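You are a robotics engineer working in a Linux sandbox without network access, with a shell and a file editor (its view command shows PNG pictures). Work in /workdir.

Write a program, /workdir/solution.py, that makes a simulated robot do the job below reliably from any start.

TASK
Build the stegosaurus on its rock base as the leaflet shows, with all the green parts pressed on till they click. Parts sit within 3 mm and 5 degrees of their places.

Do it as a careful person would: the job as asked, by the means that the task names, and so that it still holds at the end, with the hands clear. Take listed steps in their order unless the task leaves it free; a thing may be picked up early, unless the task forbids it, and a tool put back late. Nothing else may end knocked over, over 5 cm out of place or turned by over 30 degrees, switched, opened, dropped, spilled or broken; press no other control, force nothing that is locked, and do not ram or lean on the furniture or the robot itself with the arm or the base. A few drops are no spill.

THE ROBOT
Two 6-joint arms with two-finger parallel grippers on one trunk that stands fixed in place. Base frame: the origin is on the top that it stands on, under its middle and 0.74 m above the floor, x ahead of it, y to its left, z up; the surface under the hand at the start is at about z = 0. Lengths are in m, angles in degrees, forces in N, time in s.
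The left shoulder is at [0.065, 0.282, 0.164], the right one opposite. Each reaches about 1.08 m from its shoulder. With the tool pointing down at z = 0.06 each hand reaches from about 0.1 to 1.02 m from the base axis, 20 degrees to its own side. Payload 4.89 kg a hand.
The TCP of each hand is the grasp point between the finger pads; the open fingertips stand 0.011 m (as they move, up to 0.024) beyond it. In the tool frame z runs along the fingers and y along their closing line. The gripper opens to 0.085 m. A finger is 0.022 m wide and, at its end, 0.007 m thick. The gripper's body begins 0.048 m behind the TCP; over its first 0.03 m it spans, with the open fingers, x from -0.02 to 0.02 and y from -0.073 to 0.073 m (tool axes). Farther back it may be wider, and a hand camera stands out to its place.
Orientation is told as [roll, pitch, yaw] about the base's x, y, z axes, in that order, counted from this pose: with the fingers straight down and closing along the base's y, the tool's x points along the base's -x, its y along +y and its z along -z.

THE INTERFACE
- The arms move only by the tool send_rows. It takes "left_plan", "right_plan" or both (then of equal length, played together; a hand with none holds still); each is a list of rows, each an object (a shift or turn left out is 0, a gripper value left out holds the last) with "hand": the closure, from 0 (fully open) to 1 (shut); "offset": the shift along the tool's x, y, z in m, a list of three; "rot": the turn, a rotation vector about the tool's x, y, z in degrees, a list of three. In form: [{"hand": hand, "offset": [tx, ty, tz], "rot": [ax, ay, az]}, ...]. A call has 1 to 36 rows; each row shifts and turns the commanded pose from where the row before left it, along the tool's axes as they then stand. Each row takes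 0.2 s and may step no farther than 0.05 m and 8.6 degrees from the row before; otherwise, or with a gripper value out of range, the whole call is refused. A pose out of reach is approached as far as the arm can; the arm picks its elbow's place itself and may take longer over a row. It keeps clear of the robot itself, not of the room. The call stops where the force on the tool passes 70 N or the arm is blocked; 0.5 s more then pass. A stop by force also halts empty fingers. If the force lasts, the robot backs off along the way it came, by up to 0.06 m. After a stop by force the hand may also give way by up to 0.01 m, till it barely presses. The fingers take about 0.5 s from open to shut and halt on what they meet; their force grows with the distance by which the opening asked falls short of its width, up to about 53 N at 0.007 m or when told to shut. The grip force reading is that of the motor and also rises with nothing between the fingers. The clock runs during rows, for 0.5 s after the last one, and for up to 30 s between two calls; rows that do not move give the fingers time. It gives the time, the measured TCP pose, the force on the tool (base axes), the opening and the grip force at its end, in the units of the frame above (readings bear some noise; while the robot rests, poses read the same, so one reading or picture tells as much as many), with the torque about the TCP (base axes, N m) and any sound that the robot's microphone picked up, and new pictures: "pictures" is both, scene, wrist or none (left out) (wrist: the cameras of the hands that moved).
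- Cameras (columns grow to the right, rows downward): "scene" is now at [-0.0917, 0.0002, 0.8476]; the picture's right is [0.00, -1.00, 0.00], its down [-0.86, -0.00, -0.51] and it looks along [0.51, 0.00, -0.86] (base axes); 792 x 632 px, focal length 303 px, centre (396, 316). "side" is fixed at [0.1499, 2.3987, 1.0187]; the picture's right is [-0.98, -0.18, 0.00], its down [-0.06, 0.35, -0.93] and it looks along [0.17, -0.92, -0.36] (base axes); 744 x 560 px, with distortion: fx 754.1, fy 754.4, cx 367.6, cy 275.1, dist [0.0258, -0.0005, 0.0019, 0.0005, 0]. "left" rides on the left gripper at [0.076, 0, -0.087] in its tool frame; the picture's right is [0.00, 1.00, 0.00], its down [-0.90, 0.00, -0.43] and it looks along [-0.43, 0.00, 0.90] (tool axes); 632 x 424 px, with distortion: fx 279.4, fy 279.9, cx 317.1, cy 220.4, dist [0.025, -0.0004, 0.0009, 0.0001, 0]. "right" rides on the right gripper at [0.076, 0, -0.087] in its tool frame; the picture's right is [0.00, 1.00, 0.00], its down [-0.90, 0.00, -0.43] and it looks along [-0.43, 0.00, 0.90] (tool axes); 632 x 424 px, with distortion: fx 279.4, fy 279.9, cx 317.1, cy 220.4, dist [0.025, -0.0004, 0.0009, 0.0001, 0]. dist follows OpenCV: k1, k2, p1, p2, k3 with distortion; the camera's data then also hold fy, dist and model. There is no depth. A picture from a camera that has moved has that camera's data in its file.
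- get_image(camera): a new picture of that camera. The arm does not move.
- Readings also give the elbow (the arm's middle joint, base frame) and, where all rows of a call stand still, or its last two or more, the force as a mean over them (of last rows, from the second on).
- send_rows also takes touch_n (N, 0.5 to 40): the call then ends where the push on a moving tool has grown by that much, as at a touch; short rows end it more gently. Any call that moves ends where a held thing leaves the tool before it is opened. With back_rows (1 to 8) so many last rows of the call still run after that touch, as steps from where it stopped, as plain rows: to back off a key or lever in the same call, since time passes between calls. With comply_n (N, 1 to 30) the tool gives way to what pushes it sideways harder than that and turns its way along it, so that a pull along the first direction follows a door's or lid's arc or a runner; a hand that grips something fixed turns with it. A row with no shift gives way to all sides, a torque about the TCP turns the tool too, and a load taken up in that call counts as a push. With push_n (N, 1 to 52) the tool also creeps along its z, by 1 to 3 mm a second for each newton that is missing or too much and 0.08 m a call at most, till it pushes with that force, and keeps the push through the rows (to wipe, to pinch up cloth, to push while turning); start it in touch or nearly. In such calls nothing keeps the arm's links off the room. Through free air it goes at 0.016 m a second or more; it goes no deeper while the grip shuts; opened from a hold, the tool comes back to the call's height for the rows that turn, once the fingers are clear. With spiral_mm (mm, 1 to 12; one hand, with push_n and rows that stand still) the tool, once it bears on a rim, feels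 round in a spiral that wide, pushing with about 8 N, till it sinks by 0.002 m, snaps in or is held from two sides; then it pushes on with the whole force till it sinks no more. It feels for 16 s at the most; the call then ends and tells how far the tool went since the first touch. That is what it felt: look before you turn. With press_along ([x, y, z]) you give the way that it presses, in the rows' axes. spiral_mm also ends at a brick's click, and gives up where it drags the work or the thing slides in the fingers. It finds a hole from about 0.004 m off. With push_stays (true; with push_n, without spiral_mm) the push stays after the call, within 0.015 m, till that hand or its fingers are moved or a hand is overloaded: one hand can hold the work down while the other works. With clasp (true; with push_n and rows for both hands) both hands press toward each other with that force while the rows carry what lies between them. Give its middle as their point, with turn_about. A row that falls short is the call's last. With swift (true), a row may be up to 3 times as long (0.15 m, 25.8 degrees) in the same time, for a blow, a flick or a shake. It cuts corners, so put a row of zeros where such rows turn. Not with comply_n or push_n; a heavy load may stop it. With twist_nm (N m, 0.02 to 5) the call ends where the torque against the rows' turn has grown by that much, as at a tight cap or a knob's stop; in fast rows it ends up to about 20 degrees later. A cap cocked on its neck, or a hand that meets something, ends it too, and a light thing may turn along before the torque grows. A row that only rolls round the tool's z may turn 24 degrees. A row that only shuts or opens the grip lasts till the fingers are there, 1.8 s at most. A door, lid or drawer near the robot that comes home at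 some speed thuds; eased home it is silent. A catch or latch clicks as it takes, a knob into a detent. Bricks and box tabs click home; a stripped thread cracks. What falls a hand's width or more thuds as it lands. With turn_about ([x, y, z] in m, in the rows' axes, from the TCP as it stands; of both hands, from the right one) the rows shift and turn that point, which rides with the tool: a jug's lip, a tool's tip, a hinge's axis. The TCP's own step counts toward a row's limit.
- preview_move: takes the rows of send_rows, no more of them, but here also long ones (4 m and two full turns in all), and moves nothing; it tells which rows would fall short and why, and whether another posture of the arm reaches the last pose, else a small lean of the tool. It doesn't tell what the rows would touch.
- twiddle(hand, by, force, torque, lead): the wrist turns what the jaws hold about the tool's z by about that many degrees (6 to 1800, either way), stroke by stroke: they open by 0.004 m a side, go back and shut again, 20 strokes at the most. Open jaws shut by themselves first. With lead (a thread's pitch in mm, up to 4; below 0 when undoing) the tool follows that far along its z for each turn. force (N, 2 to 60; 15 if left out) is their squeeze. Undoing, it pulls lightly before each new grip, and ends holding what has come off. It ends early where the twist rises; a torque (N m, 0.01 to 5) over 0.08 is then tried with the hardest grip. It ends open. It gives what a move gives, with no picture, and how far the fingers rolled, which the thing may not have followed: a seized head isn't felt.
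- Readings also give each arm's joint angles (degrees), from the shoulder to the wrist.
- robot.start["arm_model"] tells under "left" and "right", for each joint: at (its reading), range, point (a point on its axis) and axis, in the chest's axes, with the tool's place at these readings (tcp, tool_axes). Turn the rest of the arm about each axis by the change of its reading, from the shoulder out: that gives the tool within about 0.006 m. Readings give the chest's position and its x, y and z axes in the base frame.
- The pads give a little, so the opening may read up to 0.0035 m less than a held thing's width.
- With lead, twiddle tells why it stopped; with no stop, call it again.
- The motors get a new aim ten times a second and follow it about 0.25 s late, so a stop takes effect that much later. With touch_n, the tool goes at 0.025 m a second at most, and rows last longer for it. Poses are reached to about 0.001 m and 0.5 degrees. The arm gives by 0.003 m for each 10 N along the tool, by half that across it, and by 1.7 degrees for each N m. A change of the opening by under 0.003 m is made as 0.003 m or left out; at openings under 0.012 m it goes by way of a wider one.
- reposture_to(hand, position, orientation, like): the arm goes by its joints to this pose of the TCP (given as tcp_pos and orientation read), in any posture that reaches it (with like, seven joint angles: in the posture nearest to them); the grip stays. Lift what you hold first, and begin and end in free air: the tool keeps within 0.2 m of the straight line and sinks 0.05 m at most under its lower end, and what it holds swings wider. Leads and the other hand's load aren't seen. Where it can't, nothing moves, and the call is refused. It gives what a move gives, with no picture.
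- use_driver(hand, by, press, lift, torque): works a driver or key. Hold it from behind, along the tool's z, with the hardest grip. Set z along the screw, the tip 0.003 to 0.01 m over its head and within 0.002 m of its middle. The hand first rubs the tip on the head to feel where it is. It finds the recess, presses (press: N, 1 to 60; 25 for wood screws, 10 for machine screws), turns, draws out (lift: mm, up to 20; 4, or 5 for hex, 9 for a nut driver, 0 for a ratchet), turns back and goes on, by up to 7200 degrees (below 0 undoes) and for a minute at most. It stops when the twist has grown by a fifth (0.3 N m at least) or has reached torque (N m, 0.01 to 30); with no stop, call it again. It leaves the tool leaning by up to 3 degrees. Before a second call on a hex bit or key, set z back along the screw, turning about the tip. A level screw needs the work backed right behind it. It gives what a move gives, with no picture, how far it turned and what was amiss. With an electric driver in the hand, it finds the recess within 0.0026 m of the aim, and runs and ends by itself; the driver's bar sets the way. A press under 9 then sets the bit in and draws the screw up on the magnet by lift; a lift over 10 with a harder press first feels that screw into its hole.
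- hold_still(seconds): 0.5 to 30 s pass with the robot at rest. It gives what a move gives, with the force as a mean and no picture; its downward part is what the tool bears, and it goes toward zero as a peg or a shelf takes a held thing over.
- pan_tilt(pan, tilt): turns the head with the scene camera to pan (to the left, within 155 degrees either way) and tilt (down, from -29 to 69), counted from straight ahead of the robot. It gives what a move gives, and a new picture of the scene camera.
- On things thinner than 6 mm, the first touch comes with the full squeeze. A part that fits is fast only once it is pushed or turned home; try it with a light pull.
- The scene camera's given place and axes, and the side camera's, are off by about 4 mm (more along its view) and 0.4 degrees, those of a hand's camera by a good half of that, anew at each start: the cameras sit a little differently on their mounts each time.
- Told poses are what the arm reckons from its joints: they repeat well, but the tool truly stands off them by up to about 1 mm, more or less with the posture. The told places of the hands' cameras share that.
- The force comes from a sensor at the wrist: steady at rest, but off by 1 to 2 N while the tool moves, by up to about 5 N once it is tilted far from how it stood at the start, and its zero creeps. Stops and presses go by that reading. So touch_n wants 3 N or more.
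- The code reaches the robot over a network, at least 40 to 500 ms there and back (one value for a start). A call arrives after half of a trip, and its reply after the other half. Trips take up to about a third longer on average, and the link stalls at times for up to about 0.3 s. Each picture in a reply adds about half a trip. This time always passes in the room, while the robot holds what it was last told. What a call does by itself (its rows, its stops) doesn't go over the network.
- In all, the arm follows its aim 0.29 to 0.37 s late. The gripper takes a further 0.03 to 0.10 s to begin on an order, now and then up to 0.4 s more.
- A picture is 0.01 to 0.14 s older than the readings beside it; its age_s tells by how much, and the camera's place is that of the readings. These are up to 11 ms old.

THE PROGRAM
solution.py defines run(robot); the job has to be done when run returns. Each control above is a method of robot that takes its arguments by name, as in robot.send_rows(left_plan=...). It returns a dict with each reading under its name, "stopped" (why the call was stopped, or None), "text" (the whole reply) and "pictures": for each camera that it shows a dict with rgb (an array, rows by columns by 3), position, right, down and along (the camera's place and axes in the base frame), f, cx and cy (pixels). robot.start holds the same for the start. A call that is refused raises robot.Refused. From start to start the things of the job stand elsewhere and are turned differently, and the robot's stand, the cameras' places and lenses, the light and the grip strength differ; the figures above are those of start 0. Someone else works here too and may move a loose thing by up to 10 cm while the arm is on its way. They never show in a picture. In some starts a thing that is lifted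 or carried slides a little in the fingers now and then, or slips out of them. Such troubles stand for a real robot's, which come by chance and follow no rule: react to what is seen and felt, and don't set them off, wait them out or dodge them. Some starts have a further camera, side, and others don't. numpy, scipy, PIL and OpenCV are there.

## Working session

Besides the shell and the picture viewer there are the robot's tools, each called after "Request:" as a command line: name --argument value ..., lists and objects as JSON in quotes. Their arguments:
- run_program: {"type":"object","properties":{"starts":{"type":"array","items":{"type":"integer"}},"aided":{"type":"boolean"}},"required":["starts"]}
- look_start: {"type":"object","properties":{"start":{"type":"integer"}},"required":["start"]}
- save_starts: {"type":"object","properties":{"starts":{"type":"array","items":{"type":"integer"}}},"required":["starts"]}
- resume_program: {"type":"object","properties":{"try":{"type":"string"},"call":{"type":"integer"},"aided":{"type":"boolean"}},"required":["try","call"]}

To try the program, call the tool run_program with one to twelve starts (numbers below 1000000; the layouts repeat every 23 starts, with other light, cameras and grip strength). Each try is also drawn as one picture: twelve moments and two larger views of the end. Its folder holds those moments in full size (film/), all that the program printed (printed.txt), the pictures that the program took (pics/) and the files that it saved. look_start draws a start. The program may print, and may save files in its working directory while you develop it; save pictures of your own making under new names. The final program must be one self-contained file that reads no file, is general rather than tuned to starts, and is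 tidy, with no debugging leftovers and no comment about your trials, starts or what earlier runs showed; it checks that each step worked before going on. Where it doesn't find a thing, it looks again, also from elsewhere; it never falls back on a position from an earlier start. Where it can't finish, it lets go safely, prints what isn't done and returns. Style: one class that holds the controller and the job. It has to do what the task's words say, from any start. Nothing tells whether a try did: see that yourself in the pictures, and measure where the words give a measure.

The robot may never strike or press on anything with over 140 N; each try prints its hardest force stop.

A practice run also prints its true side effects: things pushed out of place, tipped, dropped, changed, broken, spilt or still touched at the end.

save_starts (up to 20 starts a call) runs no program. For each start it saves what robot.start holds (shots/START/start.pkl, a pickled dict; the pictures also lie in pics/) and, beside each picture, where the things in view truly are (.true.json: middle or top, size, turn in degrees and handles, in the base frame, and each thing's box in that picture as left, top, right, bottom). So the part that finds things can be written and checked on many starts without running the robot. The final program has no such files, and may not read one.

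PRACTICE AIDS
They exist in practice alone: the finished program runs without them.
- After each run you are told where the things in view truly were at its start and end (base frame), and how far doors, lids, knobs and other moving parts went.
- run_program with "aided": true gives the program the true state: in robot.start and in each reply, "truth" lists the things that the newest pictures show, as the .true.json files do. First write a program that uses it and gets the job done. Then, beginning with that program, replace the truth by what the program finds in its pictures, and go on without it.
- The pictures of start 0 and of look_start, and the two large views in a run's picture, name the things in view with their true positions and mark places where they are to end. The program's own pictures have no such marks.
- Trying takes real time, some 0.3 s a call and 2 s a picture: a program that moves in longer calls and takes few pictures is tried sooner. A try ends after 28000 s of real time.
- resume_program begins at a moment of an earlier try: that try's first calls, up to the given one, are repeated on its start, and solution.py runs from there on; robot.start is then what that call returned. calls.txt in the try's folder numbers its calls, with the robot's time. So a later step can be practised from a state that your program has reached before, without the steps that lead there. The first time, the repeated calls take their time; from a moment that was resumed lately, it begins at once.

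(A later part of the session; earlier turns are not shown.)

```bash
cd /workdir && sed -n 1180,1520p dev/core.py
```

```text
            if gap > -3:
                options.append((min(gap, 2) - 0.03 * abs(lean) + 0.02 * margin, lean, opening))
        for _, lean, opening in sorted(options, reverse=True):
            grasp = self.grasp(part, lean)
            if self.reaches(hand, over(part) @ grasp, frame(-3, z=-3) @ grasp, frame(z=70) @ grasp):
                return lean, opening
        return None

    def take(self, hand, kind):
        """Picks up a part of a kind: the stray one, if there is one."""
        on_table = from_table(kind)
        if self.stray:
            part, view = self.stray, self.stray.view
        else:
            part, view = (self.find_on_table if on_table else self.find_in_rack)(hand, kind)
            if on_table and self.room(hand, self.grasp(part, 0)) < 5 and self.better_place() is not None:
                raise RuntimeError("the leaflet is in the way")
        self.line_up(part)
        choice = self.choose_grasp(hand, part)
        if choice is None:
            self.make_stray(part)
            raise RuntimeError(f"the {kind} cannot be taken as it stands")
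        lean, opening = choice
        goal = over(part) @ self.grasp(part, lean)
        close = self.look(hand, *([goal] if on_table and not self.stray else self.route(hand, goal)), opening=opening)
        if on_table:
            self.fit(part, [view, close], ON_TABLE, (3, 2))
        else:
            self.fit_in_slot(part, [view, close])
        if self.agreement(part, close) < 0.4:
            self.forget(part)
            raise RuntimeError(f"the {kind} is no longer where it was")
        grasp = self.grasp(part, lean)
        self.move(hand, over(part) @ grasp)
        self.pick_up(hand, part, grasp, KIT[kind].grip.width)

    def close_on(self, hand, kind, grasp, width):
        """Feels forward to a grasp and shuts the fingers on a part."""
        start, opening = self.tool(hand), self.opening(hand)
        if not self.move(hand, grasp, stride=10, touch_n=6) or norm((self.tool(hand) - grasp)[:3, 3]) < 3:
            self.grip(hand, 0)
            if -4 < self.opening(hand) - width < 3:
                return
            self.grip(hand, opening)
        self.move(hand, start, stride=10)
        raise RuntimeError(f"the fingers did not get hold of the {kind}")

    def pick_up(self, hand, part, grasp, width):
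        self.close_on(hand, part.kind, grasp, width)
        self.forget(part)
        pose, part.pose, part.width = part.pose, inv(self.tool(hand)) @ part.pose, self.opening(hand)
        self.held[hand], self.stray = part, None
        if not from_table(part.kind) and 0.85 < pose[2, 2] < 0.999:  # its tab may be wedged in a slot
            self.move(hand, upright(pose) @ inv(part.pose), stride=3)
        self.move(hand, frame(z=15) @ self.tool(hand), stride=6)

    # ------------------------------------------------------------ a part that went astray

    def unknown_blobs(self, view, kind):
        """(place, contour) of the patches of a kind's colour that no known thing accounts for."""
        model, eye = KIT[kind], view.camera[:3, 3]
        known = silhouette(view, gripper(self.opening(view.hand))[:-1], view.tool)
        for thing in self.things():
            other = KIT[thing.kind]
            if other.colour == model.colour and apply(inv(view.camera) @ thing.pose, other.corners)[:, 2].min() > 20:
                known |= silhouette(view, other.solids, thing.pose)
        mask = colour_mask(view, model.colour) & (1 - cv2.dilate(known.astype(np.uint8), np.ones((7, 7), np.uint8)))
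        for operation, size in ((cv2.MORPH_OPEN, 3), (cv2.MORPH_CLOSE, 9)):
            mask = cv2.morphologyEx(mask, operation, np.ones((size, size), np.uint8))
        for contour in cv2.findContours(mask, cv2.RETR_EXTERNAL, cv2.CHAIN_APPROX_SIMPLE)[0]:
            centre, radius = cv2.minEnclosingCircle(contour)
            spot = point_at(view, np.array(centre), 10)
            distance = min(norm(spot - eye), *(range_to(thing, eye, spot) - 5 for thing in self.built.values()))
            spot = eye + distance * unit(spot - eye)
            scale = apply(inv(view.camera), spot)[2] / view.focal[0]
            if (0.25 < radius * scale / model.radius < 2 and cv2.contourArea(contour) * scale ** 2 > 25
                    and 200 < spot[0] < 700 and abs(spot[1]) < 650 and not in_line(self.leaflet, eye, spot)):
                yield spot, contour[:, 0].astype(float)

    def hand_for(self, spot, hand):
        """The hand that works best at a spot: the given one, if its arm has room there."""
        tool = frame(max(spot[0], 380), spot[1], 30) @ DOWN
        return max(hand, OTHER[hand], key=lambda each: min(self.room(each, tool), 15, 215 + SIDE[each] * spot[1]))

    def overviews(self, first):
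        """Views over the table from both hands in turn."""
        surveys = {hand: self.surveys(hand) for hand in (first, OTHER[first])}
        for _, hand in product(LOOKOUTS, surveys):
            self.park(OTHER[hand], wide=True)
            yield from islice(surveys[hand], 1)

    def views_round(self, hand, spot):
        """Three views of a spot from all round, from as low as the hand and the arm can go; or none."""
        self.park(OTHER[hand], wide=True)
        x, y = np.clip(spot[:2], (310, -480), (650, 480))
        for z in range(100, 301, 40):
            goals = [frame(x, y, z, yaw=SIDE[hand] * yaw) @ DOWN for yaw in range(90, -131, -55)]
            if all(self.clearance(goal, STROKE) > 12 for goal in goals) and self.can_go(hand, *goals):
                return [self.look(hand, *self.route(hand, goal), opening=STROKE) for goal in goals[::2]]
        return []

    def refresh(self, views):
        """Follows the model, the rack and the standing parts where the views show that they have moved."""
        self.measure_model("base", views)
        before = self.rack.pose
        if self.search(self.rack, views, ON_TABLE) < 0.45:
            self.rack.pose = before
        for part in self.loose:
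            if not from_table(part.kind):
                part.pose = self.rack.pose @ inv(before) @ part.pose

    def is_possible(self, part):
        """Whether a part is no known one, rests on something and, but for its tab or socket, is inside nothing."""
        model = KIT[part.kind]
        if any(KIT[thing.kind].colour == model.colour and norm(middle(thing) - middle(part)) < 4.5
               for thing in self.things()):
            return False
        lowest = apply(part.pose, model.corners)[:, 2].min()
        if lowest < -3.5 or lowest > 4 and self.is_clear(model, part.pose, 4):
            return False
        body = apply(part.pose, model.points[model.points[:, 2] > 10.5])
        return all(outside(KIT[thing.kind].planes, apply(inv(thing.pose), body)) > -3
                   for thing in (self.rack, *self.built.values()))

    def fit_stray(self, views, spot):
        """Finds how the stray part lies near a spot; returns the share of its edges that were found."""
        part, model = self.stray, KIT[self.stray.kind]
        sightings, guesses = [], [part.pose]
        for view in views:
            blobs = [(norm((place - spot)[:2]), contour) for place, contour in self.unknown_blobs(view, part.kind)]
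            distance, contour = min(blobs, key=lambda blob: blob[0], default=(np.inf, None))
            if distance < 45:
                sightings.append((view, contour))
        if len(sightings) > 1:
            planes = np.vstack([tangent_planes(*sighting) for sighting in sightings])
            guesses += poses_between(model.corners, planes)
            if not from_table(part.kind):
                guesses += poses_between(model.corners[model.corners[:, 2] > 8], planes)
        best = Record(merit=0.0, share=0.0, pose=part.pose)

        def improve(poses, spread, bonus=0.0):
            for part.pose in poses:
                share = self.fit(part, views, spread, (6, 4, 2))
                merit = share + bonus + 0.5 * np.mean([covered(part, *sighting) for sighting in sightings] or 0)
                if merit > best.merit and self.is_possible(part):
                    best.merit, best.share, best.pose = merit, share, part.pose

        improve(guesses, ANYHOW)
        pivot = frame(*model.middle)
        for jitter in np.random.default_rng(0).normal(0, (5, 5, 5, 12, 12, 12), (120, 6)):
            if 0.25 < best.share < 0.75:
                improve([best.pose @ pivot @ frame(*jitter) @ inv(pivot)], ANYHOW)
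        improve([rested(part.kind, pose) for pose in [best.pose] + guesses], RESTING, 0.06)
        part.pose = best.pose
        return best.share

    def find_stray(self, hand):
        """Looks for the stray part where it was last, then wherever its colour shows."""
        part, last = self.stray, middle(self.stray)
        spots, tried, overviews = [last], [], self.overviews(self.hand_for(last, hand))
        best = Record(share=0.0, pose=part.pose)
        while len(tried) < 12 and best.share < 0.6:
            spots = [spot for spot in spots if all(norm((spot - other)[:2]) > 25 for other in tried)]
            if spots:
                tried.append(min(spots, key=lambda spot: norm((spot - last)[:2])))
                views = self.views_round(self.hand_for(tried[-1], hand), tried[-1])
                if views:
                    self.refresh(views)
                    share = self.fit_stray(views, tried[-1])
                    if share > best.share:
                        best = Record(share=share, pose=part.pose, views=views)
                    part.pose = best.pose
            else:
                views = list(islice(overviews, 1))
                if not views:
                    break
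            spots += [spot for view in views for spot, _ in self.unknown_blobs(view, part.kind)]
        if best.share < SEEN:
            self.stray = None
            raise RuntimeError(f"the stray {part.kind} is not to be seen")
        part.view = max(best.views, key=lambda view: self.agreement(part, view))

    def is_clear(self, model, pose, gap, *more):
        """Whether a shape at a pose keeps a gap to the things around it."""
        near = sorted((norm(middle(thing) - apply(pose, model.middle)) - KIT[thing.kind].radius, index, thing)
                      for index, thing in enumerate([*self.things(), self.leaflet, *more]))
        return all(gap_between(model, pose, KIT[thing.kind], thing.pose) > gap
                   for distance, _, thing in near if distance < model.radius + gap)

    def taking_grips(self, kind, tool, width):
        """The grasps, relative to a part, with which the other hand can take it from a tool that holds it."""
        grasps = [frame(z=rise) @ self.grasp(Record(kind=kind, pose=np.eye(4)), lean) @ frame(yaw=flip)
                  for rise, lean, flip in product((0, 5), (0, 20, -20, 35, -35), (0, 180))]
        taker, giver = hand_shape(KIT[kind].grip.width + 10), hand_shape(width + 8)
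        return [grasp for grasp in grasps
                if grasp[:3, 2] @ tool[:3, 2] > -0.45 and gap_between(taker, grasp, giver, tool) > 3]

    def untried(self, tool, distance):
        """Whether the hand has not yet pinched or set down the stray part at about this pose."""
        return all(norm((tool - other)[:3, 2:] @ (30, 1)) > distance for other in self.tried)

    def choose_pinch(self, part):
        """(hand, tool pose, width) of a pinch to stand a part up, else to hand it over, else just to move it."""
        hands = part.view.hand, OTHER[part.view.hand]
        for hand in hands:
            self.park(hand, wide=True)
        options = sorted(pinches(part), key=lambda option: -option[0])
        for suits, hand in product((can_stand, lambda *hold: self.taking_grips(part.kind, *hold), None), hands):
            for _, tool, width in options:
                opened, model = tool @ frame(z=reach(width) - reach(width + 8)), hand_shape(width + 8)
                if (apply(opened, model.corners)[:, 2].min() > -0.5 and self.untried(tool, 5)
                        and SIDE[hand] * tool[1, 3] > -200
                        and (suits is None or suits(inv(part.pose) @ tool, width))
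                        and self.is_clear(model, opened, 0, part)
                        and self.can_go(hand, tool @ frame(z=-50), tool, frame(z=90) @ tool)):
                    return hand, tool, width
        self.tried = []
        raise RuntimeError(f"the fingers cannot get at the {part.kind}")

    def hand_over(self, giver, grasps):
        """Passes the held part to the other hand, the two tools leaning towards each other."""
        taker, part = OTHER[giver], self.held[giver]
        width, hold = KIT[part.kind].grip.width, inv(part.pose)
        spots = [spot for spot in self.free_spots(giver) if abs(spot[1]) < 200][:24:4]
        for z, (x, y), swivel, grasp in product((100, 160, 220), spots, (0, 30, -30), grasps):
            up, left = -unit(hold[:3, 2] + grasp[:3, 2]), SIDE[giver] * unit(grasp[:3, 2] - hold[:3, 2])
            axes = frame(*KIT[part.kind].middle)
            axes[:3, :3] = np.c_[np.cross(left, up), left, up]
            place = frame(x, y, z, yaw=swivel) @ inv(axes)
            goals = {giver: place @ hold, taker: place @ grasp}
            if (all(self.is_clear(WRIST, goal @ frame(z=back), 10) for goal in goals.values() for back in (0, -70))
                    and self.is_clear(KIT[part.kind], place, 10)
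                    and all(self.can_go(hand, goal @ frame(z=-70), goal) for hand, goal in goals.items())):
                break
        else:
            raise RuntimeError(f"the hands cannot meet to pass the {part.kind}")
        self.move(giver, *self.route(giver, goals[giver]))
        offered = Record(kind=part.kind, pose=self.tool(giver) @ part.pose)
        view = self.look(taker, *self.route(taker, offered.pose @ grasp @ frame(z=-70)), opening=width + 10)
        if self.fit(offered, [view], OFFERED) > 0.45:
            part.pose = inv(self.tool(giver)) @ offered.pose
        grasp = self.tool(giver) @ part.pose @ grasp
        self.move(taker, grasp @ frame(z=-50))
        self.close_on(taker, part.kind, grasp, width)
        part.pose, part.width = inv(self.tool(taker)) @ self.tool(giver) @ part.pose, self.opening(taker)
        self.held[giver], self.held[taker] = None, part
        self.grip(giver, self.opening(giver) + 8)
        self.move(giver, self.tool(giver) @ frame(z=-70), stride=12)
        self.park(giver, wide=True)

    def free_spots(self, hand):
        """Places on the table, first those that are roomy, far from its edge and handy for a hand's part."""
        spots = np.array(list(product(range(350, 591, 30), range(-420, 421, 30))))
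        free = np.minimum(80, 0.6 * (650 - spots[:, 0]))
        for thing in [*self.things(), *self.planned(STEPS), self.leaflet]:
            sides = ConvexHull(apply(thing.pose, KIT[thing.kind].corners)[:, :2]).equations
            free = np.minimum(free, (spots @ sides[:, :2].T + sides[:, 2]).max(1))
        ends = self.tool(hand)[:2, 3], (450, SIDE[HAND[self.held[hand].kind]] * 150)
        return spots[np.argsort(0.06 * sum(norm(spots - end, axis=1) for end in ends) - free)]

    def free_place(self, hand, outward=-200):
        """The tool's pose for putting its part on the table, upright if the grip allows it."""
        part, width = self.held[hand], round(self.opening(hand))
        model, user = KIT[part.kind], HAND[part.kind]
        stance = np.eye(4) if can_stand(inv(part.pose), width) else DOWN @ part.pose
        stance = frame(*-apply(stance, model.middle)[:2], -apply(stance, model.corners)[:, 2].min()) @ stance
        for (x, y), yaw in product(self.free_spots(hand), (90, -90, 0, 180)):
            place = frame(x, y, yaw=yaw) @ stance
            goal = place @ inv(part.pose)
            back = goal @ frame(z=-45)
            if (SIDE[hand] * y > outward and self.untried(goal, 40) and self.hand_for((x, y), user) == user
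                    and self.room(user, frame(x, y, 30) @ DOWN) > 5
                    and self.is_clear(model, place, 15) and self.is_clear(hand_shape(width + 10), goal, 10)
                    and self.can_go(hand, frame(z=25) @ goal, frame(z=-12) @ goal, back, frame(z=120) @ back)):
                return goal
        self.tried = []
        raise RuntimeError(f"there is no free spot for the {part.kind}")

    def set_down(self, hand):
        """Puts the held part on a free spot of the table; on another one if it meets something there."""
        for _ in range(3):
            goal = self.free_place(hand)
            self.tried.append(goal)
            self.move(hand, *self.route(hand, frame(z=25) @ goal))
            self.move(hand, frame(z=-12) @ goal, stride=3, touch_n=4)
            if (self.tool(hand) - goal)[2, 3] < 13:
                break
        self.push(hand, 1, 1.4)
        self.lose(hand)
        self.grip(hand, self.opening(hand) + 10)
        self.move(hand, self.tool(hand) @ frame(z=-45), stride=12)

    def ready_to_take(self, hand, part):
        """Whether a part stands upright where the hand has seen it and can take it."""
        if part.pose[2, 2] < 0.998 or part.view.hand != hand:
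            return False
        part.pose = upright(part.pose)
        self.line_up(part)
        grasp = self.grasp(part, 0)
        return (self.is_clear(hand_shape(KIT[part.kind].grip.width + 9), grasp, 0.5)
                and self.choose_grasp(hand, part) is not None)

    def stand_up(self, hand):
        """Sees to it that the stray part stands upright where the hand can take it."""
        for _ in range(5):
            self.find_stray(hand)
            part = self.stray
            if self.ready_to_take(hand, part):
                return
            worker, tool, width = self.choose_pinch(part)
            self.tried.append(tool)
            self.move(worker, *self.route(worker, tool @ frame(z=-50)), opening=width + 8)
            self.pick_up(worker, part, tool, width)
            hold = inv(part.pose)
            grasps = [] if can_stand(hold, width) else self.taking_grips(part.kind, hold, width)
            if grasps:
                self.hand_over(worker, grasps)
                worker = OTHER[worker]
            self.set_down(worker)
        raise RuntimeError(f"the {self.stray.kind} will not stand")

    # ------------------------------------------------------------ holding the model

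    def give_aid(self, hand, aid):
        """Has the hand hold the model as a step needs it, or wait aside."""
        if self.aid[hand] != aid:
            self.withdraw(hand)
        if aid is None:
            self.park(hand)
        elif self.aid[hand] is None:
            self.park(OTHER[hand])
            (self.hold_head if aid == "head" else self.hold_down)(hand, aid)

    def approach_model(self, hand, name, pose, opening):
        """Brings the hand to a pose relative to a part of the model, and measures that part from there."""
        for _ in range(3):
            view = self.look(hand, *self.route(hand, self.built[name].pose @ pose), opening=opening)
            if self.measure_model(name, [view]):
                return upright(self.built[name].pose)
            self.find_model(hand)
        raise RuntimeError(f"the {name} is not to be seen on the model")
```

```bash
cd /workdir && sed -n 1520,1812p dev/core.py
```

```text
        raise RuntimeError(f"the {name} is not to be seen on the model")

    def hold_down(self, hand, force):
        side = SIDE[hand]
        spot = frame(side * 40, 0, 31, pitch=side * 15) @ frame(z=reach(0) + 4, yaw=90 + 90 * side) @ DOWN
        back = self.approach_model(hand, "back", frame(z=45) @ spot, 0)
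        self.aid[hand] = force
        self.move(hand, back @ spot, stride=15)
        self.push(hand, 8, 2)
        if abs((self.tool(hand) - back @ spot)[2, 3] + 5) > 4:
            raise RuntimeError("the fingers missed the model's back")
        self.push(hand, force, 1.6, push_stays=True)

    def hold_head(self, hand, aid):
        neck = self.approach_model(hand, "neck", frame(-73, 0, 70) @ frame(pitch=-20) @ DOWN, 45)
        head = neck @ inv(PLACES["neck"]) @ PLACES["head"]
        for lean in (50, 45, 40, 35, 30):
            flatter = head @ head_grip(lean + 4)
            if self.room(hand, flatter @ frame(z=-55)) > 5 and self.reaches(hand, flatter @ frame(z=-55), flatter):
                break
        grip = head @ head_grip(lean)
        self.aid[hand] = aid
        self.move(hand, grip @ frame(z=-55))
        self.move(hand, grip, stride=10, touch_n=5)
        self.grip(hand, 0)
        if abs(self.opening(hand) - KIT["head"].grip.width) > 4:
            raise RuntimeError("the fingers missed the model's head")

    def withdraw(self, hand):
        if self.aid[hand] == "head":
            self.grip(hand, 45)
            self.move(hand, self.tool(hand) @ frame(z=-60), stride=15)
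        elif self.aid[hand]:
            self.move(hand, frame(z=55) @ self.tool(hand), stride=6)
        self.aid[hand] = None

    # ------------------------------------------------------------ fitting a part

    def measure_load(self, hand, views, doubtful):
        """Finds how the part sits in the fingers, where it may have slid."""
        part = self.held[hand]
        gripped = part.pose
        share, fitted = self.fit(part, views, IN_HAND), part.pose
        # Too little of a thin part shows between the fingers to search widely without cause.
        if share < 0.6 and (doubtful or from_table(part.kind) or self.opening(hand) < part.width - 0.55):
            guesses = [frame(x, 0, z + 15, pitch=pitch) @ frame(z=-15) @ gripped
                       for pitch, x, z in product((0, 12, -12, 24, -24), (0, 6, -6), (0, 6, -4, 12))]
            if self.fit_best(part, views, SLID, guesses, enough=0.75) < max(0.6, share + 0.15):
                part.pose = fitted

    def aim(self, step, doubtful):
        """Measures the held part and its seat from both sides; returns the seat's pose."""
        hand, part, parent = step.hand, self.held[step.hand], self.built[step.parent]
        for _ in range(3):
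            seat = upright(parent.pose @ step.seat)
            spots = [seat @ frame(y=side * 40) @ inv(part.pose) for side in (1, -1)]
            spots.sort(key=lambda spot: norm((spot - self.tool(hand))[:2, 3]))
            lift = frame(z=self.flying_height(hand, *spots) - spots[0][2, 3])
            views = [self.look(hand, *self.route(hand, lift @ spots[0])), self.look(hand, lift @ spots[1])]
            self.measure_load(hand, views, doubtful)
            if self.measure_model(step.parent, views):
                seat = upright(parent.pose @ step.seat)
                self.move(hand, lift @ seat @ inv(part.pose))
                return seat
            if self.aid[OTHER[hand]] is None:
                self.find_model(hand)
        raise RuntimeError(f"the {step.parent} is not to be seen on the model")

    def gap(self, hand, seat):
        """How high the held part stands over its seat."""
        return (self.tool(hand) @ self.held[hand].pose - seat)[2, 3]

    def rock(self, hand):
        """Presses the held part down while rocking it a little about each axis."""
        rows = [{"rot": (1.3 * sign * axis).tolist()} for axis in np.eye(3)[::-1] for sign in 2 * (1, 0, -1, -1, 0, 1)]
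        self.send(hand, rows, push_n=18, press_along=(-self.tool(hand)[2, :3]).tolist(),
                  turn_about=(self.held[hand].pose[:3, 3] / 1000).tolist())

    def work_on(self, hand, seat, touch, spiral):
        """Works a green part down its peg as far as its catch; returns whether it got there."""
        if touch <= NEARLY_HOME:
            if not self.clicked:
                self.push(hand, 26, 2)
            return True
        for attempt in range(4):
            self.rock(hand)
            if self.clicked or self.gap(hand, seat) <= NEARLY_HOME:
                return True
            on_rim = attempt == 0 and self.gap(hand, seat) > touch - 1.5
            if on_rim and not self.push(hand, 8, 0.6, spiral_mm=spiral):
                break
        return self.gap(hand, seat) < touch - 2.5

    def feel_in(self, hand, seat, touch, spiral, depth):
        """Feels a part with no catch into its seat; returns whether it went in."""
        if NEARLY_HOME < touch < depth - NEARLY_HOME:
            self.push(hand, 9, 1.6)
        if self.gap(hand, seat) > NEARLY_HOME and not self.push(hand, 8, 0.6, spiral_mm=spiral):
            return False
        if self.gap(hand, seat) > 2.5:
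            self.push(hand, 9, 1.6)
        return self.gap(hand, seat) < max(depth - 4, touch - depth + 2.5)

    def insert(self, hand, seat, depth, spiral):
        """Lowers the held part onto its seat and feels it in; returns whether it went in."""
        part = self.held[hand]
        self.move(hand, frame(z=depth + 2.5) @ seat @ inv(part.pose), stride=12, still=1, touch_n=5)
        self.push(hand, 6, 0.4 * depth + 0.4)
        touch = self.gap(hand, seat)
        if touch < -4:
            raise RuntimeError(f"the {part.kind} met no seat")
        if KIT[part.kind].colour == "green":
            fitted = self.work_on(hand, seat, touch, spiral)
        else:
            fitted = self.feel_in(hand, seat, touch, spiral, depth)
        if not fitted and touch > depth + 1.5:
            part.pose = frame(z=touch - depth) @ part.pose
        return fitted

    def press_home(self, step, shift):
        """Presses a green part from above with shut fingers until it clicks."""
        hand, part, model = step.hand, self.built[step.name], KIT[step.kind]
        height = model.corners[:, 2].max() + reach(0)
        top = part.pose @ frame(model.grip.x + shift, 0, height, yaw=-model.grip.turn) @ DOWN
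        self.move(hand, *self.route(hand, frame(z=15) @ top))
        self.move(hand, opening=0, still=3)
        self.move(hand, frame(z=8) @ top)
        self.push(hand, 8, 2.4)
        if -4 < (self.tool(hand) - top)[2, 3] < 7:
            for force in (30, 40, 51):
                if not self.clicked:
                    self.push(hand, force, 1.8)
        self.push(hand, 1, 1.6)

    def inspect(self, step, height=3.0):
        """Looks whether a part sits on its seat, or no more than some height over it."""
        hand, part, parent = step.hand, self.built[step.name], self.built[step.parent]
        self.rise(hand, self.flying_height(hand, self.tool(hand), self.tool(hand)) - self.tool(hand)[2, 3])
        above = self.tool(hand)
        for side in (1, -1):
            view = self.look(hand, frame(*parent.pose[:3, 1] * side * 40) @ above)
            if self.measure_model(step.parent, [view]):
                share = self.fit(part, [view], ON_MODEL)
                error = unframe(inv(parent.pose @ step.seat) @ part.pose)
                self.follow(parent)
                if share > 0.4 and norm(error[:3] / (3, 3, height)) < 1 and norm(error[3:]) < 5:
                    return True
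        return False

    def note_built(self, step, part):
        self.built[step.name], part.place = part, PLACES[step.name]
        part.pose = upright(self.built[step.parent].pose @ step.seat)

    def attach(self, step):
        """Puts the held part into its seat and lets go of it."""
        hand, part = step.hand, self.held[step.hand]
        self.clicked = False
        for spiral in (3, 5):
            fitted = self.insert(hand, self.aim(step, spiral > 3), step.depth, spiral)
            self.push(hand, 1, 1.4)
            if fitted:
                self.held[hand] = None
                self.note_built(step, part)
                self.grip(hand, KIT[step.kind].grip.width + 9)
                return
            self.rise(hand, step.depth + 8)
        raise RuntimeError(f"the {step.name} does not go in")

    def secure(self, step):
        """Presses a part home if it has to click, and checks that it sits on its seat."""
        green = KIT[step.kind].colour == "green"
        for shift in (0, 4, -4):
            if green and not self.clicked:
                self.press_home(step, shift)
            seated = self.inspect(step)
            if seated and (self.clicked or not green):
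                return
        if not seated:
            raise RuntimeError(f"the {step.name} is not on its seat")
        self.silent.append(step.name)

    def stayed_in_seat(self, step):
        """Looks whether the stray part is in its seat after all, and if so notes it as built."""
        hand, part, last = step.hand, self.stray, self.stray.pose
        if norm((self.built[step.parent].pose @ step.seat - last)[:3, 3]) > 30:
            return False
        self.note_built(step, part)
        above = self.grasp(part, 0)
        above[2, 3] = self.flying_height(hand, above, above)
        self.move(hand, *self.route(hand, above), opening=KIT[part.kind].grip.width + 9)
        if self.inspect(step, 5.0 if KIT[part.kind].colour == "green" else 3.0):
            self.stray = None
            return True
        self.built.pop(step.name).pose = last
        return False

    # ------------------------------------------------------------ the whole job

    def stand_down(self):
        """Frees both hands and takes them out of the way."""
        for hand in SIDE:
            self.withdraw(hand)
        for hand in sorted(SIDE, key=lambda hand: (bool(self.held[hand]), -SIDE[hand] * self.tool(hand)[1, 3])):
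            self.rise(hand, 20)
            if self.held[hand]:
                self.set_down(hand)
            self.park(hand, wide=True)

    def walled_in(self, part):
        """Whether the model, as it will stand when a part's turn comes, would keep the hand from it."""
        turn = max(index for index, each in enumerate(STEPS) if each.kind == part.kind)
        self.line_up(part)
        return way_down(self.grasp(part, 0), KIT[part.kind].grip.width + 14, self.planned(STEPS[:turn])) < 3

    def put_aside(self, hand):
        self.stand_up(hand)
        self.take(hand, self.stray.kind)
        self.set_down(hand)
        self.aside.append(self.stray)
        self.stray = None

    def clear_rack(self, hand):
        """Stands those of the rack's parts on the table that the tail would overhang."""
        if self.stray:
            self.put_aside(hand)
        for shift in {place[0, 3] for place in RACK_SLOTS
                      if self.walled_in(Record(kind="pink plate", pose=self.rack.pose @ place))}:
            self.stand_down()
            self.view_rack(hand, shift)
            for part in [part for part in self.loose if not from_table(part.kind) and self.walled_in(part)]:
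                self.make_stray(part)
                self.put_aside(hand)

    def do(self, step):
        if self.stray and not self.stayed_in_seat(step):
            self.stand_up(step.hand)
            self.take(step.hand, step.kind)
        self.withdraw(step.hand)
        self.give_aid(OTHER[step.hand], step.aid)
        if step.name not in self.built:
            if not self.held[step.hand]:
                self.take(step.hand, step.kind)
            self.attach(step)
        self.secure(step)

    def persist(self, name, action, *arguments):
        """Carries out an action; after trouble, frees the hands and tries again."""
        self.tried = []
        for attempt in range(12):
            try:
                if attempt or self.stray:
                    self.stand_down()
                    self.make_room()
                return action(*arguments)
            except RuntimeError as trouble:
                print(f"{name}, attempt {attempt + 1}: {trouble}")
                self.stray = self.built.pop(name, self.stray)
        raise RuntimeError(f"no attempt worked for the {name}")

    def tidy(self):
        """Takes the hands clear and sees that the leaflet stands where it stood."""
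        self.stand_down()
        self.find_leaflet()
        for _ in range(3):
            error = unframe(inv(self.leaflet.home) @ self.leaflet.pose)
            if norm(error[:2]) < 20 and abs(error[5]) < 6:
                return
            self.slide_leaflet(self.leaflet.home)

    def build(self):
        self.prepare()
        for each in STEPS:
            if each.kind == "tail":
                self.persist("room for the tail", self.clear_rack, each.hand)
            self.make_stray(next((part for part in self.aside if part.kind == each.kind), None))
            self.persist(each.name, self.do, each)

    def run(self):
        for task in (self.build, self.tidy):
            try:
                task()
            except (RuntimeError, self.robot.Refused) as trouble:
                print(f"Stopped: {trouble}")
        missing = [each.name for each in STEPS if each.name not in self.built]
        for fault, names in (("Not fitted", missing), ("Not heard to click", self.silent)):
            if names:
                print(f"{fault}: {', '.join(names)}")
        if not missing + self.silent:
            print("The stegosaurus is built.")


def run(robot):
    Builder(robot).run()
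```

```bash
cd /workdir && cat dev/tail.py dev/exp_rec.py dev/show.sh dev/off.py; cat /tmp/ed.py; cat /tmp/t8.py; ls runs | grep 035
```

```text
import pickle, time, warnings
np.set_printoptions(suppress=True,precision=2,linewidth=170)
class Rec:
    def __init__(s,r,n=0): s._r=r; s.n=n; s.start=r.start; s.Refused=r.Refused
    def __getattr__(s,k):
        f=getattr(s._r,k)
        def g(**a):
            s.n+=1; return f(**a)
        return g
class Dev(Builder):
    quiet=0; seat=np.eye(4)
    def say(s,*a): print('[%d %.0f]'%(s.robot.n,s.reply['time']),*a)
    def fit(s,thing,views,spread,radii=(5,3,2),calibrate=False):
        p0=thing.pose; r=super().fit(thing,views,spread,radii,calibrate)
        if not s.quiet and spread[0]!=.5 and spread[3]<8: s.say('  fit',thing.kind,'held' if thing is s.held[views[0].hand] else 'agree' if spread[0]==.3 else '','%.2f'%r,unframe(thing.pose),'d',unframe(inv(p0)@thing.pose),unframe(s.mount_error[views[0].hand]) if calibrate else '')
        return r
    def fit_best(s,thing,views,spread,*a,**k):
        q=s.quiet; s.quiet=1; p0=thing.pose; r=super().fit_best(thing,views,spread,*a,**k); s.quiet=q
        if not q: s.say('  best',thing.kind,'held' if thing is s.held[views[0].hand] else '','%.2f'%r,unframe(thing.pose),'d',unframe(inv(p0)@thing.pose))
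        return r
    def take_stock(s,v):
        s.quiet=1; super().take_stock(v); s.quiet=0
        s.say('  stock','; '.join('%s %s %.2f r%d'%(t.kind,unframe(t.pose)[[0,1,5]].round(),t.share,t.range) for t in s.loose))
    def send(s,hand,rows,**o):
        try: return super().send(hand,rows,**o)
        finally:
            extra=[l for l in s.reply['text'].split('\n') if not l.startswith(('stops so far','left_','right_','time','chest','head pan','left joints','right joints'))]
            if extra: s.say('  TEXT',hand,' | '.join(extra))
    def push(s,hand,force,seconds,**o):
        r=super().push(hand,force,seconds,**o)
        d=unframe(inv(s.seat)@s.tool(hand)@s.held[hand].pose) if s.held[hand] else unframe(s.tool(hand)@DOWN)
        s.say('  ','spiral' if 'spiral_mm' in o else 'push',hand,force,d,'F',s.reply[hand+'_wrist_force'],'open %.1f'%s.opening(hand)); return r
    def insert(s,hand,seat,*a): s.seat=seat; return super().insert(hand,seat,*a)
    def choose_grasp(s,*a):
        r=super().choose_grasp(*a); s.say('  grasp',r,r and 'gap %.1f'%s.clearance(s.grasp(a[1],r[0]),r[1],a[1])); return r
    def rock(s,hand):
        super().rock(hand); s.say('  ','rock',hand,18,unframe(inv(s.seat)@s.tool(hand)@s.held[hand].pose),'F',s.reply[hand+'_wrist_force'],'open %.1f'%s.opening(hand))
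    def put_aside(s,h): s.say('  ASIDE',s.stray.kind,unframe(s.stray.pose)); super().put_aside(h)
    def choose_pinch(s,part):
        r=super().choose_pinch(part); s.say('  PINCH',r[0],unframe(part.pose),'tool',unframe(r[1]@DOWN),r[2],'hold',unframe(inv(part.pose)@r[1]@DOWN)); return r
    def fit_stray(s,v,spot):
        s.quiet=1; r=super().fit_stray(v,spot); s.quiet=0; s.say('  STRAY',s.stray.kind,spot,'%.2f'%r,unframe(s.stray.pose),v[0].hand,'mid',middle(s.stray)); return r
    def hand_over(s,*a): s.say('  HANDOVER'); super().hand_over(*a); s.say('  handed')
    def set_down(s,h): s.say('  SETDOWN',h); super().set_down(h); s.say('  set',unframe(s.stray.pose))
    def stand_up(s,h): s.save('stand_%d'%s.robot.n); s.say('  STANDUP'); super().stand_up(h)
    def close_on(s,h,kind,g,w):
        try: super().close_on(h,kind,g,w)
        finally: s.say('  closed',h,'w',w,'open %.1f'%s.opening(h),'off',unframe(inv(g)@s.tool(h)))
    def slide_leaflet(s,g): s.say('SLIDE',unframe(s.leaflet.pose),unframe(g)); super().slide_leaflet(g)
    def view_of(s,name):
        v=super().view_of(name)
        pickle.dump(({k:x for k,x in s.reply.items() if k!='pictures'},s.reply['pictures'][name]),open('v%03d_%s.pkl'%(s.robot.n,name),'wb'))
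        return v
    def persist(s,name,*a):
        s.save(name); s.say('=====',name); super().persist(name,*a)
    def save(s,name):
        d={k:v for k,v in vars(s).items() if k not in('robot','reply')}; d['start']={k:v for k,v in s.start.items() if k!='pictures'}
        pickle.dump((d,s.robot.n),open(name.replace(' ','_')+'.pkl','wb'))
    @classmethod
    def resume(c,robot,f):
        s=c.__new__(c); d,n=pickle.load(open('/workdir/runs/'+f+'.pkl','rb')); s.aside=[]; s.tried=[]; vars(s).update(d); s.robot=Rec(robot,n); s.reply=robot.start; return s
import builtins
_log=open('log.txt','w')
def print(*a):
    builtins.print(*a,file=_log,flush=True)
    if not str(a[0]).startswith('['): builtins.print(*a)
class Drop(Dev):
    """opens the fingers somewhere along a carry"""
    left=None; chance=.4; last=None
    def pick_up(s,h,*a):
        s.left=None; super().pick_up(h,*a)
        again=s.last==len(s.built)
        if s.rng.random()<(.15 if again else s.chance): s.left=s.rng.uniform(20,480); s.last=len(s.built)
    def send(s,hand,rows,**o):
        p=s.held[hand]
        if p is not None and s.left is not None and not (set(o)-{'pictures'}):
            for k,r in enumerate(rows):
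                s.left-=1000*norm(r.get('offset',[0]))
                if s.left<0:
                    s.left=None
                    rows=[dict(x) for x in rows[:k+3]]; rows[max(0,k-1)]['hand']=1-(p.width+8)/STROKE
                    s.held[hand]=None
                    try: super().send(hand,rows)
                    except RuntimeError: pass
                    s.held[hand]=p; s.lose(hand)
                    s.say('DROP',p.kind,middle(p)); s.grip(hand,p.width+9)
                    raise RuntimeError('forced drop')
        return super().send(hand,rows,**o)
    def attach(s,st):
        try: super().attach(st)
        finally: s.left=None
def run(robot):
    t=time.time(); b=Drop(Rec(robot)); k=int(robot.start['left_tcp_pos'][0]*1e4+robot.start['pictures']['left']['rgb'].sum()%1000); b.rng=np.random.default_rng(k)
    b.run(); print('real %.0f s'%(time.time()-t))
# usage: show.sh run [from-pattern]
awk -v p="$2" 'p==""||$0~p{f=1} f' /workdir/runs/$1/log.txt | grep -v "STATE${3:+\|$3}" | sed 's/ M \[.*\]//; s/; the commanded pose.*//; s/  */ /g' | cut -c1-190
# offline helpers
import sys,json,pickle,time; sys.path.insert(0,'/workdir/dev'); sys.path.insert(0,'/workdir')
from core import *
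from mont import grid
np.set_printoptions(suppress=True,precision=2,linewidth=170)
def pic(run,n):
    j=json.load(open(f'/workdir/runs/{run}/pics/{n}.json'));j['rgb']=cv2.imread(f'/workdir/runs/{run}/pics/{n}.png')[...,::-1];return j
def state(f):
    b=Builder.__new__(Builder);b.aside=[];b.tried=[];vars(b).update(pickle.load(open(f'/workdir/runs/{f}.pkl','rb'))[0]);return b
def view(b,h,P,opening=85):
    u=unframe(camera_pose(P)@inv(b.mount[h])@DOWN);b.reply={'pictures':{h:P},h+'_opening':opening/1000,h+'_tcp_pos':u[:3]/1000,h+'_orientation':u[3:]};return b.view_of(h)
def draw(b,v,thing,size=420,gamma=.7):
    pose=v.tool@thing.pose if thing is b.held[v.hand] else thing.pose;m=KIT[thing.kind]
    ix=visible_edges(v,thing.kind,pose,b.blockers(v,thing,pose))[0];al=pixels(v,apply(pose,m.corners));al=np.clip(al,0,[632,424])
    c=(al.min(0)+al.max(0))/2;z=min(7,size/(np.ptp(al,axis=0).max()+16));A=np.array([[z,0,size/2-z*c[0]],[0,z,size/2-z*c[1]]])
    im=cv2.warpAffine(((np.clip(v.image[...,::-1],0,255)/255.)**gamma*255).astype(np.uint8),A,(size,size),flags=cv2.INTER_CUBIC)
    if len(ix):
        at=pixels(v,apply(pose,m.points[ix]));along=unit(pixels(v,apply(pose,m.points[ix]+.1*m.along[ix]))-at);q,n,w=find_edges(v,at,along,2);r=((at-q)*n).sum(1)
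        for p,r,w in zip(at,r,w): cv2.circle(im,tuple(((A@[*p,1])*16).astype(int)),16,(255,0,0) if w<.15 else (255,255,255) if abs(r)<.6 else (0,0,255),-1,cv2.LINE_AA,4)
    return im
def rv(b,run,n,h=None):
    import glob
    f=glob.glob('/workdir/runs/%s/v%03d_%s.pkl'%(run,n,h or '*'))[0];h=f.split('_')[-1][:-4]
    r,P=pickle.load(open(f,'rb'));r['pictures']={h:P};b.reply=r;return b.view_of(h)
p='/workdir/dev/core.py'; s=open(p).read()
def rep(a,b,n=1):
    global s
    assert s.count(a)==n,(s.count(a),a)
    s=s.replace(a,b)
def between(a,b,new):
    global s
    i=s.index(a); j=s.index(b,i); s=s[:i]+new+s[j:]
def save(): open(p,'w').write(s)
import sys; sys.path.insert(0,'/workdir/dev')
from off import *
import glob,os
def vs(run,n,k=3):
    ns=sorted(int(os.path.basename(g)[1:].split('_')[0]) for g in glob.glob('/workdir/runs/%s/v*.pkl'%run)); return [q for q in ns if q<=n][-k:]
def stand(run,n):
    return 'stand_%d'%max(k for k in (int(f.split('_')[-1][:-4]) for f in glob.glob('/workdir/runs/%s/stand_*'%run)) if k<=n)
def truth(run,n,name):
    r=pickle.load(open(glob.glob('/workdir/runs/%s/v%03d_*.pkl'%(run,n))[0],'rb'))[0]
    return [(np.array(t['centre'])*1000,t['yaw'],t['tilt']) for t in r['truth'] if name in t['name']]
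if __name__=='__main__':
    ims=[]
    for run,n,p in (('035_start43',1473,None),('035_start43',1550,(693.58,105.41,12.74,-88.78,-13.51,-4.59)),('035_start19',913,(634.06,246.15,6.31,-50.85,35.15,-146.07))):
        b=state(run+'/'+stand(run,n))
        for k in vs(run,n)[::2]:
            v=rv(b,run,k); im=np.clip(v.image[...,::-1],0,255).astype(np.uint8).copy()
            for spot,c in b.unknown_blobs(v,'spike'): cv2.polylines(im,[c.astype(np.int32)],1,(0,0,255),1)
            for c,_,_ in truth(run,k,'spike'): cv2.circle(im,tuple(pixels(v,c).astype(int)),25,(0,255,0),1)
            if p:
                for q in pixels(v,apply(frame(*p),KIT['spike'].points[::3])): cv2.circle(im,tuple(q.astype(int)),0,(255,0,0),-1)
            ims.append(im)
    cv2.imwrite('/tmp/m.png',np.vstack([np.hstack(ims[i:i+2]) for i in (0,2,4)]))
035_start12
035_start19
035_start21
035_start30
035_start37
035_start41
035_start43
035_start6
```

```bash
cd /workdir && cat runs/035_start41/printed.txt | cut -c1-200 | tail -40; echo; cat runs/035_start21/printed.txt | cut -c1-200 | tail -30
```

```text
second hind leg, attempt 1: forced drop
second hind leg, attempt 2: the thick leg is no longer where it was
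second hind leg, attempt 3: the base is not to be seen
second hind leg, attempt 4: a place is out of the right hand's reach
second hind leg, attempt 5: a place is out of the right hand's reach
second hind leg, attempt 6: the base is not to be seen
second hind leg, attempt 7: a place is out of the right hand's reach
second hind leg, attempt 8: a place is out of the right hand's reach
second hind leg, attempt 9: the base is not to be seen
second hind leg, attempt 10: a place is out of the right hand's reach
second hind leg, attempt 11: a place is out of the right hand's reach
second hind leg, attempt 12: a place is out of the right hand's reach
Stopped: no attempt worked for the second hind leg
Not fitted: second hind leg, belly, back, neck, tail, head, front orange plate, red plate, hind orange plate, pink neck plate, yellow neck plate, yellow tail plate, pink tail plate, inner spike, outer
real 1640 s

first front leg, attempt 1: forced drop
second front leg, attempt 1: forced drop
second hind leg, attempt 1: forced drop
belly, attempt 1: forced drop
belly, attempt 2: the stray belly is not to be seen
belly, attempt 3: no standing belly is to be seen
belly, attempt 4: the stray belly is not to be seen
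belly, attempt 5: no standing belly is to be seen
belly, attempt 6: the stray belly is not to be seen
belly, attempt 7: no standing belly is to be seen
belly, attempt 8: the stray belly is not to be seen
belly, attempt 9: no standing belly is to be seen
belly, attempt 10: the stray belly is not to be seen
belly, attempt 11: no standing belly is to be seen
belly, attempt 12: the stray belly is not to be seen
Stopped: no attempt worked for the belly
Not fitted: belly, back, neck, tail, head, front orange plate, red plate, hind orange plate, pink neck plate, yellow neck plate, yellow tail plate, pink tail plate, inner spike, outer spike
real 1930 s
```

```bash
cd /workdir && sh dev/show.sh 035_start41 "===== second hind" "agree\|stock" | head -70; ls runs/035_start41 | grep -v "^v" | head -30
```

```text
[130 274] ===== second hind leg
[133 278] grasp (0, 48) gap 6.0
[134 281] fit thick leg 0.87 [ 541.55 -256.03 0.09 0.17 -0.03 80.86] d [ 0.01 -0.05 0.04 0.08 -0.03 -0.04] 
[137 286] closed right w 34 open 34.0 off [-0.14 -0.33 -0.41 0. -0.1 0.16]
[141 293] DROP thick leg [406.03 -15.22 92.99]
second hind leg, attempt 1: forced drop
[148 303] STANDUP
[155 317] best base 0.73 [475.85 -43.41 -0.41 -0.15 -0.01 106.17] d [-1.18 -0.86 0.64 0.11 -0.1 0.32]
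[155 317] best rack 0.90 [518.03 267.5 1.12 0.31 -0.05 90.86] d [ 0.03 -1.9 0.11 0.01 0.04 0.06]
[155 317] STRAY thick leg [406.03 -15.22 92.99] 0.12 [405.65 -15.57 14. 0.01 0.01 100.91] right mid [405.66 -15.57 35.5 ]
[162 334] best base 0.74 [475.24 -42.76 -0.37 0.04 -0.07 106.11] d [ 0.79 0.41 0.03 0.19 -0.06 -0.05]
[162 334] best rack 0.93 [516.2 268.02 0.91 0.29 -0.13 90.45] d [ 0.54 1.82 -0.22 -0.03 -0.09 -0.41]
[162 334] STRAY thick leg [514.41 -16.73 33.99] 0.07 [405.27 -16.4 14. 0. -0. 100.02] right mid [405.27 -16.4 35.5 ]
[169 352] best base 0.81 [475.72 -42.91 -0.49 -0.22 0.02 106.01] d [-0.28 -0.42 -0.11 -0.25 0.09 -0.1 ]
[169 352] best rack 0.68 [519.98 268.2 0.9 0.01 -0.16 90.33] d [ 0.15 -3.78 0.01 -0.28 -0.02 -0.12]
[169 352] STRAY thick leg [461.85 -23.76 18.01] 0.09 [403.13 -16.93 14.01 0.01 0. 106.39] right mid [403.13 -16.93 35.51]
[176 369] best base 0.81 [475.39 -43.52 -0.07 0.03 0.27 106.11] d [-0.5 0.49 0.42 0.25 0.25 0.1 ]
[176 369] best rack 0.80 [520.24 269.11 -0.43 -0.02 -0.45 90.43] d [ 0.91 -0.27 -1.34 -0.03 -0.29 0.11]
[176 369] STRAY thick leg [435.95 49.34 17.27] 0.06 [405.76 -15.87 14. 0.01 0. 100.52] right mid [405.76 -15.87 35.5 ]
[183 386] best base 0.11 [472.53 -51.62 -1.31 0.41 0.5 106.23] d [-6.98 4.99 -1.28 0.37 0.23 0.12]
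[183 386] best rack 0.79 [518.93 268.54 0.22 -0.01 -0.22 90.46] d [-0.55 1.31 0.66 0.02 0.23 0.03]
[183 386] STRAY thick leg [479.7 6.06 61.73] 0.46 [457.91 -8.57 13.91 -0.04 0.01 115.11] right mid [457.9 -8.57 35.41]
[190 407] best base 0.11 [477.11 -50.83 -3.34 0.04 0.14 105.27] d [-7.48 0.37 -3.3 0.01 -0.13 -0.84]
[190 407] best rack 0.86 [519.91 267.88 0.61 -0.08 -0.09 90.26] d [-0.67 -0.98 0.39 -0.07 0.12 -0.2 ]
[190 407] STRAY thick leg [435.21 8.2 17.85] 0.59 [458.07 -8.7 13.94 0.03 0.02 113.85] right mid [458.08 -8.69 35.44]
[197 433] best base 0.09 [470.87 -50.79 1.01 0.13 0.17 104.67] d [-5.74 6.36 1.05 0.1 -0.11 -1.44]
[197 433] best rack 0.83 [519.33 268.67 -0.3 -0.35 -0.14 90.34] d [ 0.79 0.58 -0.91 -0.28 -0.04 0.08]
[197 433] STRAY thick leg [456.57 64.21 10. ] 0.12 [458.05 -8.76 13.99 -0.01 0. 115.56] right mid [458.05 -8.76 35.49]
[204 451] best base 0.14 [467.97 -40.69 -1.93 0.28 0.02 106.53] d [ 4.79 6.34 -1.84 0.24 -0.25 0.42]
[204 451] best rack 0.83 [520.36 269.63 -0.31 -0.33 -0.13 90.24] d [ 0.96 -1.03 -0.01 0.03 0.01 -0.1 ]
[204 451] STRAY thick leg [479.32 -72.61 17.25] 0.20 [479.54 -72.16 13.99 -0.01 -0.01 -40.87] right mid [479.55 -72.16 35.49]
[211 472] best base 0.14 [469.3 -43.81 -2.56 0.02 0.72 106.34] d [ 1.43 5.92 -2.48 -0.02 0.45 0.23]
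[211 472] best rack 0.82 [521.01 269.24 -0.25 -0.41 -0.11 90.04] d [-0.39 -0.66 0.05 -0.09 0.02 -0.21]
[211 472] STRAY thick leg [450.77 -89.8 18.58] 0.31 [457.68 -96.43 2.55 2.38 8.67 97.4 ] right mid [458.15 -93.1 23.79]
[218 500] best base 0.10 [471.43 -49.61 0.74 0.28 0.46 106.29] d [-4.75 5.49 0.79 0.24 0.19 0.18]
[218 500] best rack 0.62 [522.37 271.22 -1.4 -0.42 -0.66 90.15] d [ 1.98 -1.35 -1.17 -0.01 -0.55 0.11]
[218 500] STRAY thick leg [501.76 34.72 18.04] 0.14 [457.62 -9.37 14.03 0.01 -0.01 125.85] right mid [457.63 -9.37 35.53]
[225 518] best base 0.15 [468.14 -40.27 -2.31 0.4 0.22 106.6 ] d [ 5.15 6.06 -2.22 0.36 -0.05 0.49]
[225 518] best rack 0.84 [521.81 272.68 -1.39 -0.39 -0.64 90.09] d [ 1.46 0.56 0. 0.03 0.02 -0.06]
[225 518] STRAY thick leg [ 454.5 -114.83 17.29] 0.26 [461.04 -89.82 13.98 0.02 -0.01 91.54] right mid [461.05 -89.83 35.48]
[232 545] best base 0.13 [468.06 -40.2 -1.28 0.41 0.23 106.34] d [ 5.24 6.12 -1.19 0.38 -0.04 0.23]
[232 545] best rack 0.92 [524.26 272.26 -1.34 -0.37 -0.6 89.64] d [-0.42 -2.46 0.03 0.02 0.04 -0.45]
[232 545] STRAY thick leg [508.8 -65.68 17.33] 0.18 [477.63 -69.45 10.2 -0. -0. 32.87] right mid [477.63 -69.45 31.7 ]
[233 545] grasp (0, 48) gap 7.8
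[234 545] grasp (0, 48) gap 7.8
[236 555] fit thick leg 0.37 [458. -8.67 13.59 -0.01 -0.08 113.61] d [ 0.06 0.05 -0.35 -0.01 -0.08 -0.24] 
second hind leg, attempt 2: the thick leg is no longer where it was
[246 570] best base 0.12 [470.13 -41.92 -1.69 -0.03 0.17 107.13] d [ 3.01 4.6 -1.61 -0.06 -0.1 1.02]
[247 572] best base 0.09 [469.74 -44.99 -1.94 0.03 0.18 105.64] d [ 0.17 5.84 -1.88 -0. -0.09 -0.47]
[247 572] STANDUP
[254 586] best base 0.09 [471.19 -50.32 -0.03 -0. 0.55 106.21] d [-5.36 5.92 0.01 -0.04 0.28 0.1 ]
[254 586] best rack 0.83 [519.26 270.49 -1.12 -0.12 -0.46 90.56] d [-1.8 4.98 0.27 0.26 0.13 0.92]
[254 586] STRAY thick leg [458.01 -8.7 35.09] 0.84 [431.36 -0.5 13.99 -0.06 0.03 -52.85] right mid [431.39 -0.5 35.49]
[255 586] grasp (0, 48) gap 16.6
[256 586] grasp (0, 48) gap 16.6
[258 596] fit thick leg 0.83 [431.53 -0.57 14.1 0.08 -0. 127.06] d [-0.16 -0.09 0.11 0.08 -0. -0.09] 
[261 601] closed right w 34 open 33.5 off [ 0.49 -0.06 0. 0.1 0.1 -0.24]
[267 610] fit thick leg held 0.86 [ 0.14 0.35 43.98 -179.62 0.43 90.27] d [ 0.2 0.68 0.32 0.4 -0.32 -0.03] 
[267 610] best base 0.15 [477.29 -44.74 -1.57 0.12 0. 105.8 ] d [-1.69 -1.49 -1.5 0.08 -0.27 -0.31]
[269 614] best base 0.30 [ 587.49 -213.08 -1.16 -0.08 0. -165.36] d [ 2.92 1.16 -1.16 -0.08 0. 178.64]
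[269 614] best base 0.41 [ 592.46 -204.38 -8.92 -0.17 -0.23 -166.27] d [-7. -7.16 -7.76 -0.09 -0.23 -0.91]
[271 620] best base 0.27 [ 467.87 -125.25 -3. 0.01 -0.09 -176.45] d [ 2.15 0.1 -3. 0.01 -0.09 -0.45]
[271 620] best base 0.28 [ 466.45 -125.81 -1.56 -0.09 -0.1 -176.45] d [ 1.45 0.47 1.44 -0.1 -0.01 -0. ]
[273 625] best base 0.25 [ 499.74 -198.11 -3.21 -0. -0. -127.03] d [ 2.61 1.71 -3.21 -0. -0. 0.97]
[273 625] best base 0.29 [ 500.46 -202.4 4.39 -0.45 -0.04 -126.73] d [ 2.99 3.16 7.6 -0.45 -0.04 0.31]
[275 630] best base 0.00 [ 656.07 -213.76 0.83 -0.01 0. 33.64] d [ 4.53 4.42 0.83 -0.01 0. -2.36]
[275 630] best base 0.00 [ 656.07 -213.76 0.83 -0.01 0. 33.64] d [ 0. 0. 0. -0. 0. 0.]
[277 635] best base 0.19 [ 642.68 -156.27 0.14 0.03 0. 74.16] d [-0.58 -2.91 0.14 0.03 0. -1.84]
[277 635] best base 0.30 [ 649.31 -162.69 -0.74 0.01 0. 75.71] d [-4.37 -8.13 -0.87 -0.02 0. 1.55]
[279 641] best base 0.38 [ 654.88 -157.1 -0.15 0.15 0.08 91.44] d [ 2.09 -0.19 -0.15 0.15 0.08 179.44]
calls.txt
film
film.png
first_front_leg.pkl
first_hind_leg.pkl
log.txt
pics
plaque.pkl
printed.txt
second_front_leg.pkl
second_hind_leg.pkl
solution.py
stand_148.pkl
stand_247.pkl
stand_300.pkl
stand_540.pkl
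stand_580.pkl
stand_625.pkl
stand_665.pkl
stand_711.pkl
stand_756.pkl
stand_796.pkl
stand_842.pkl
```

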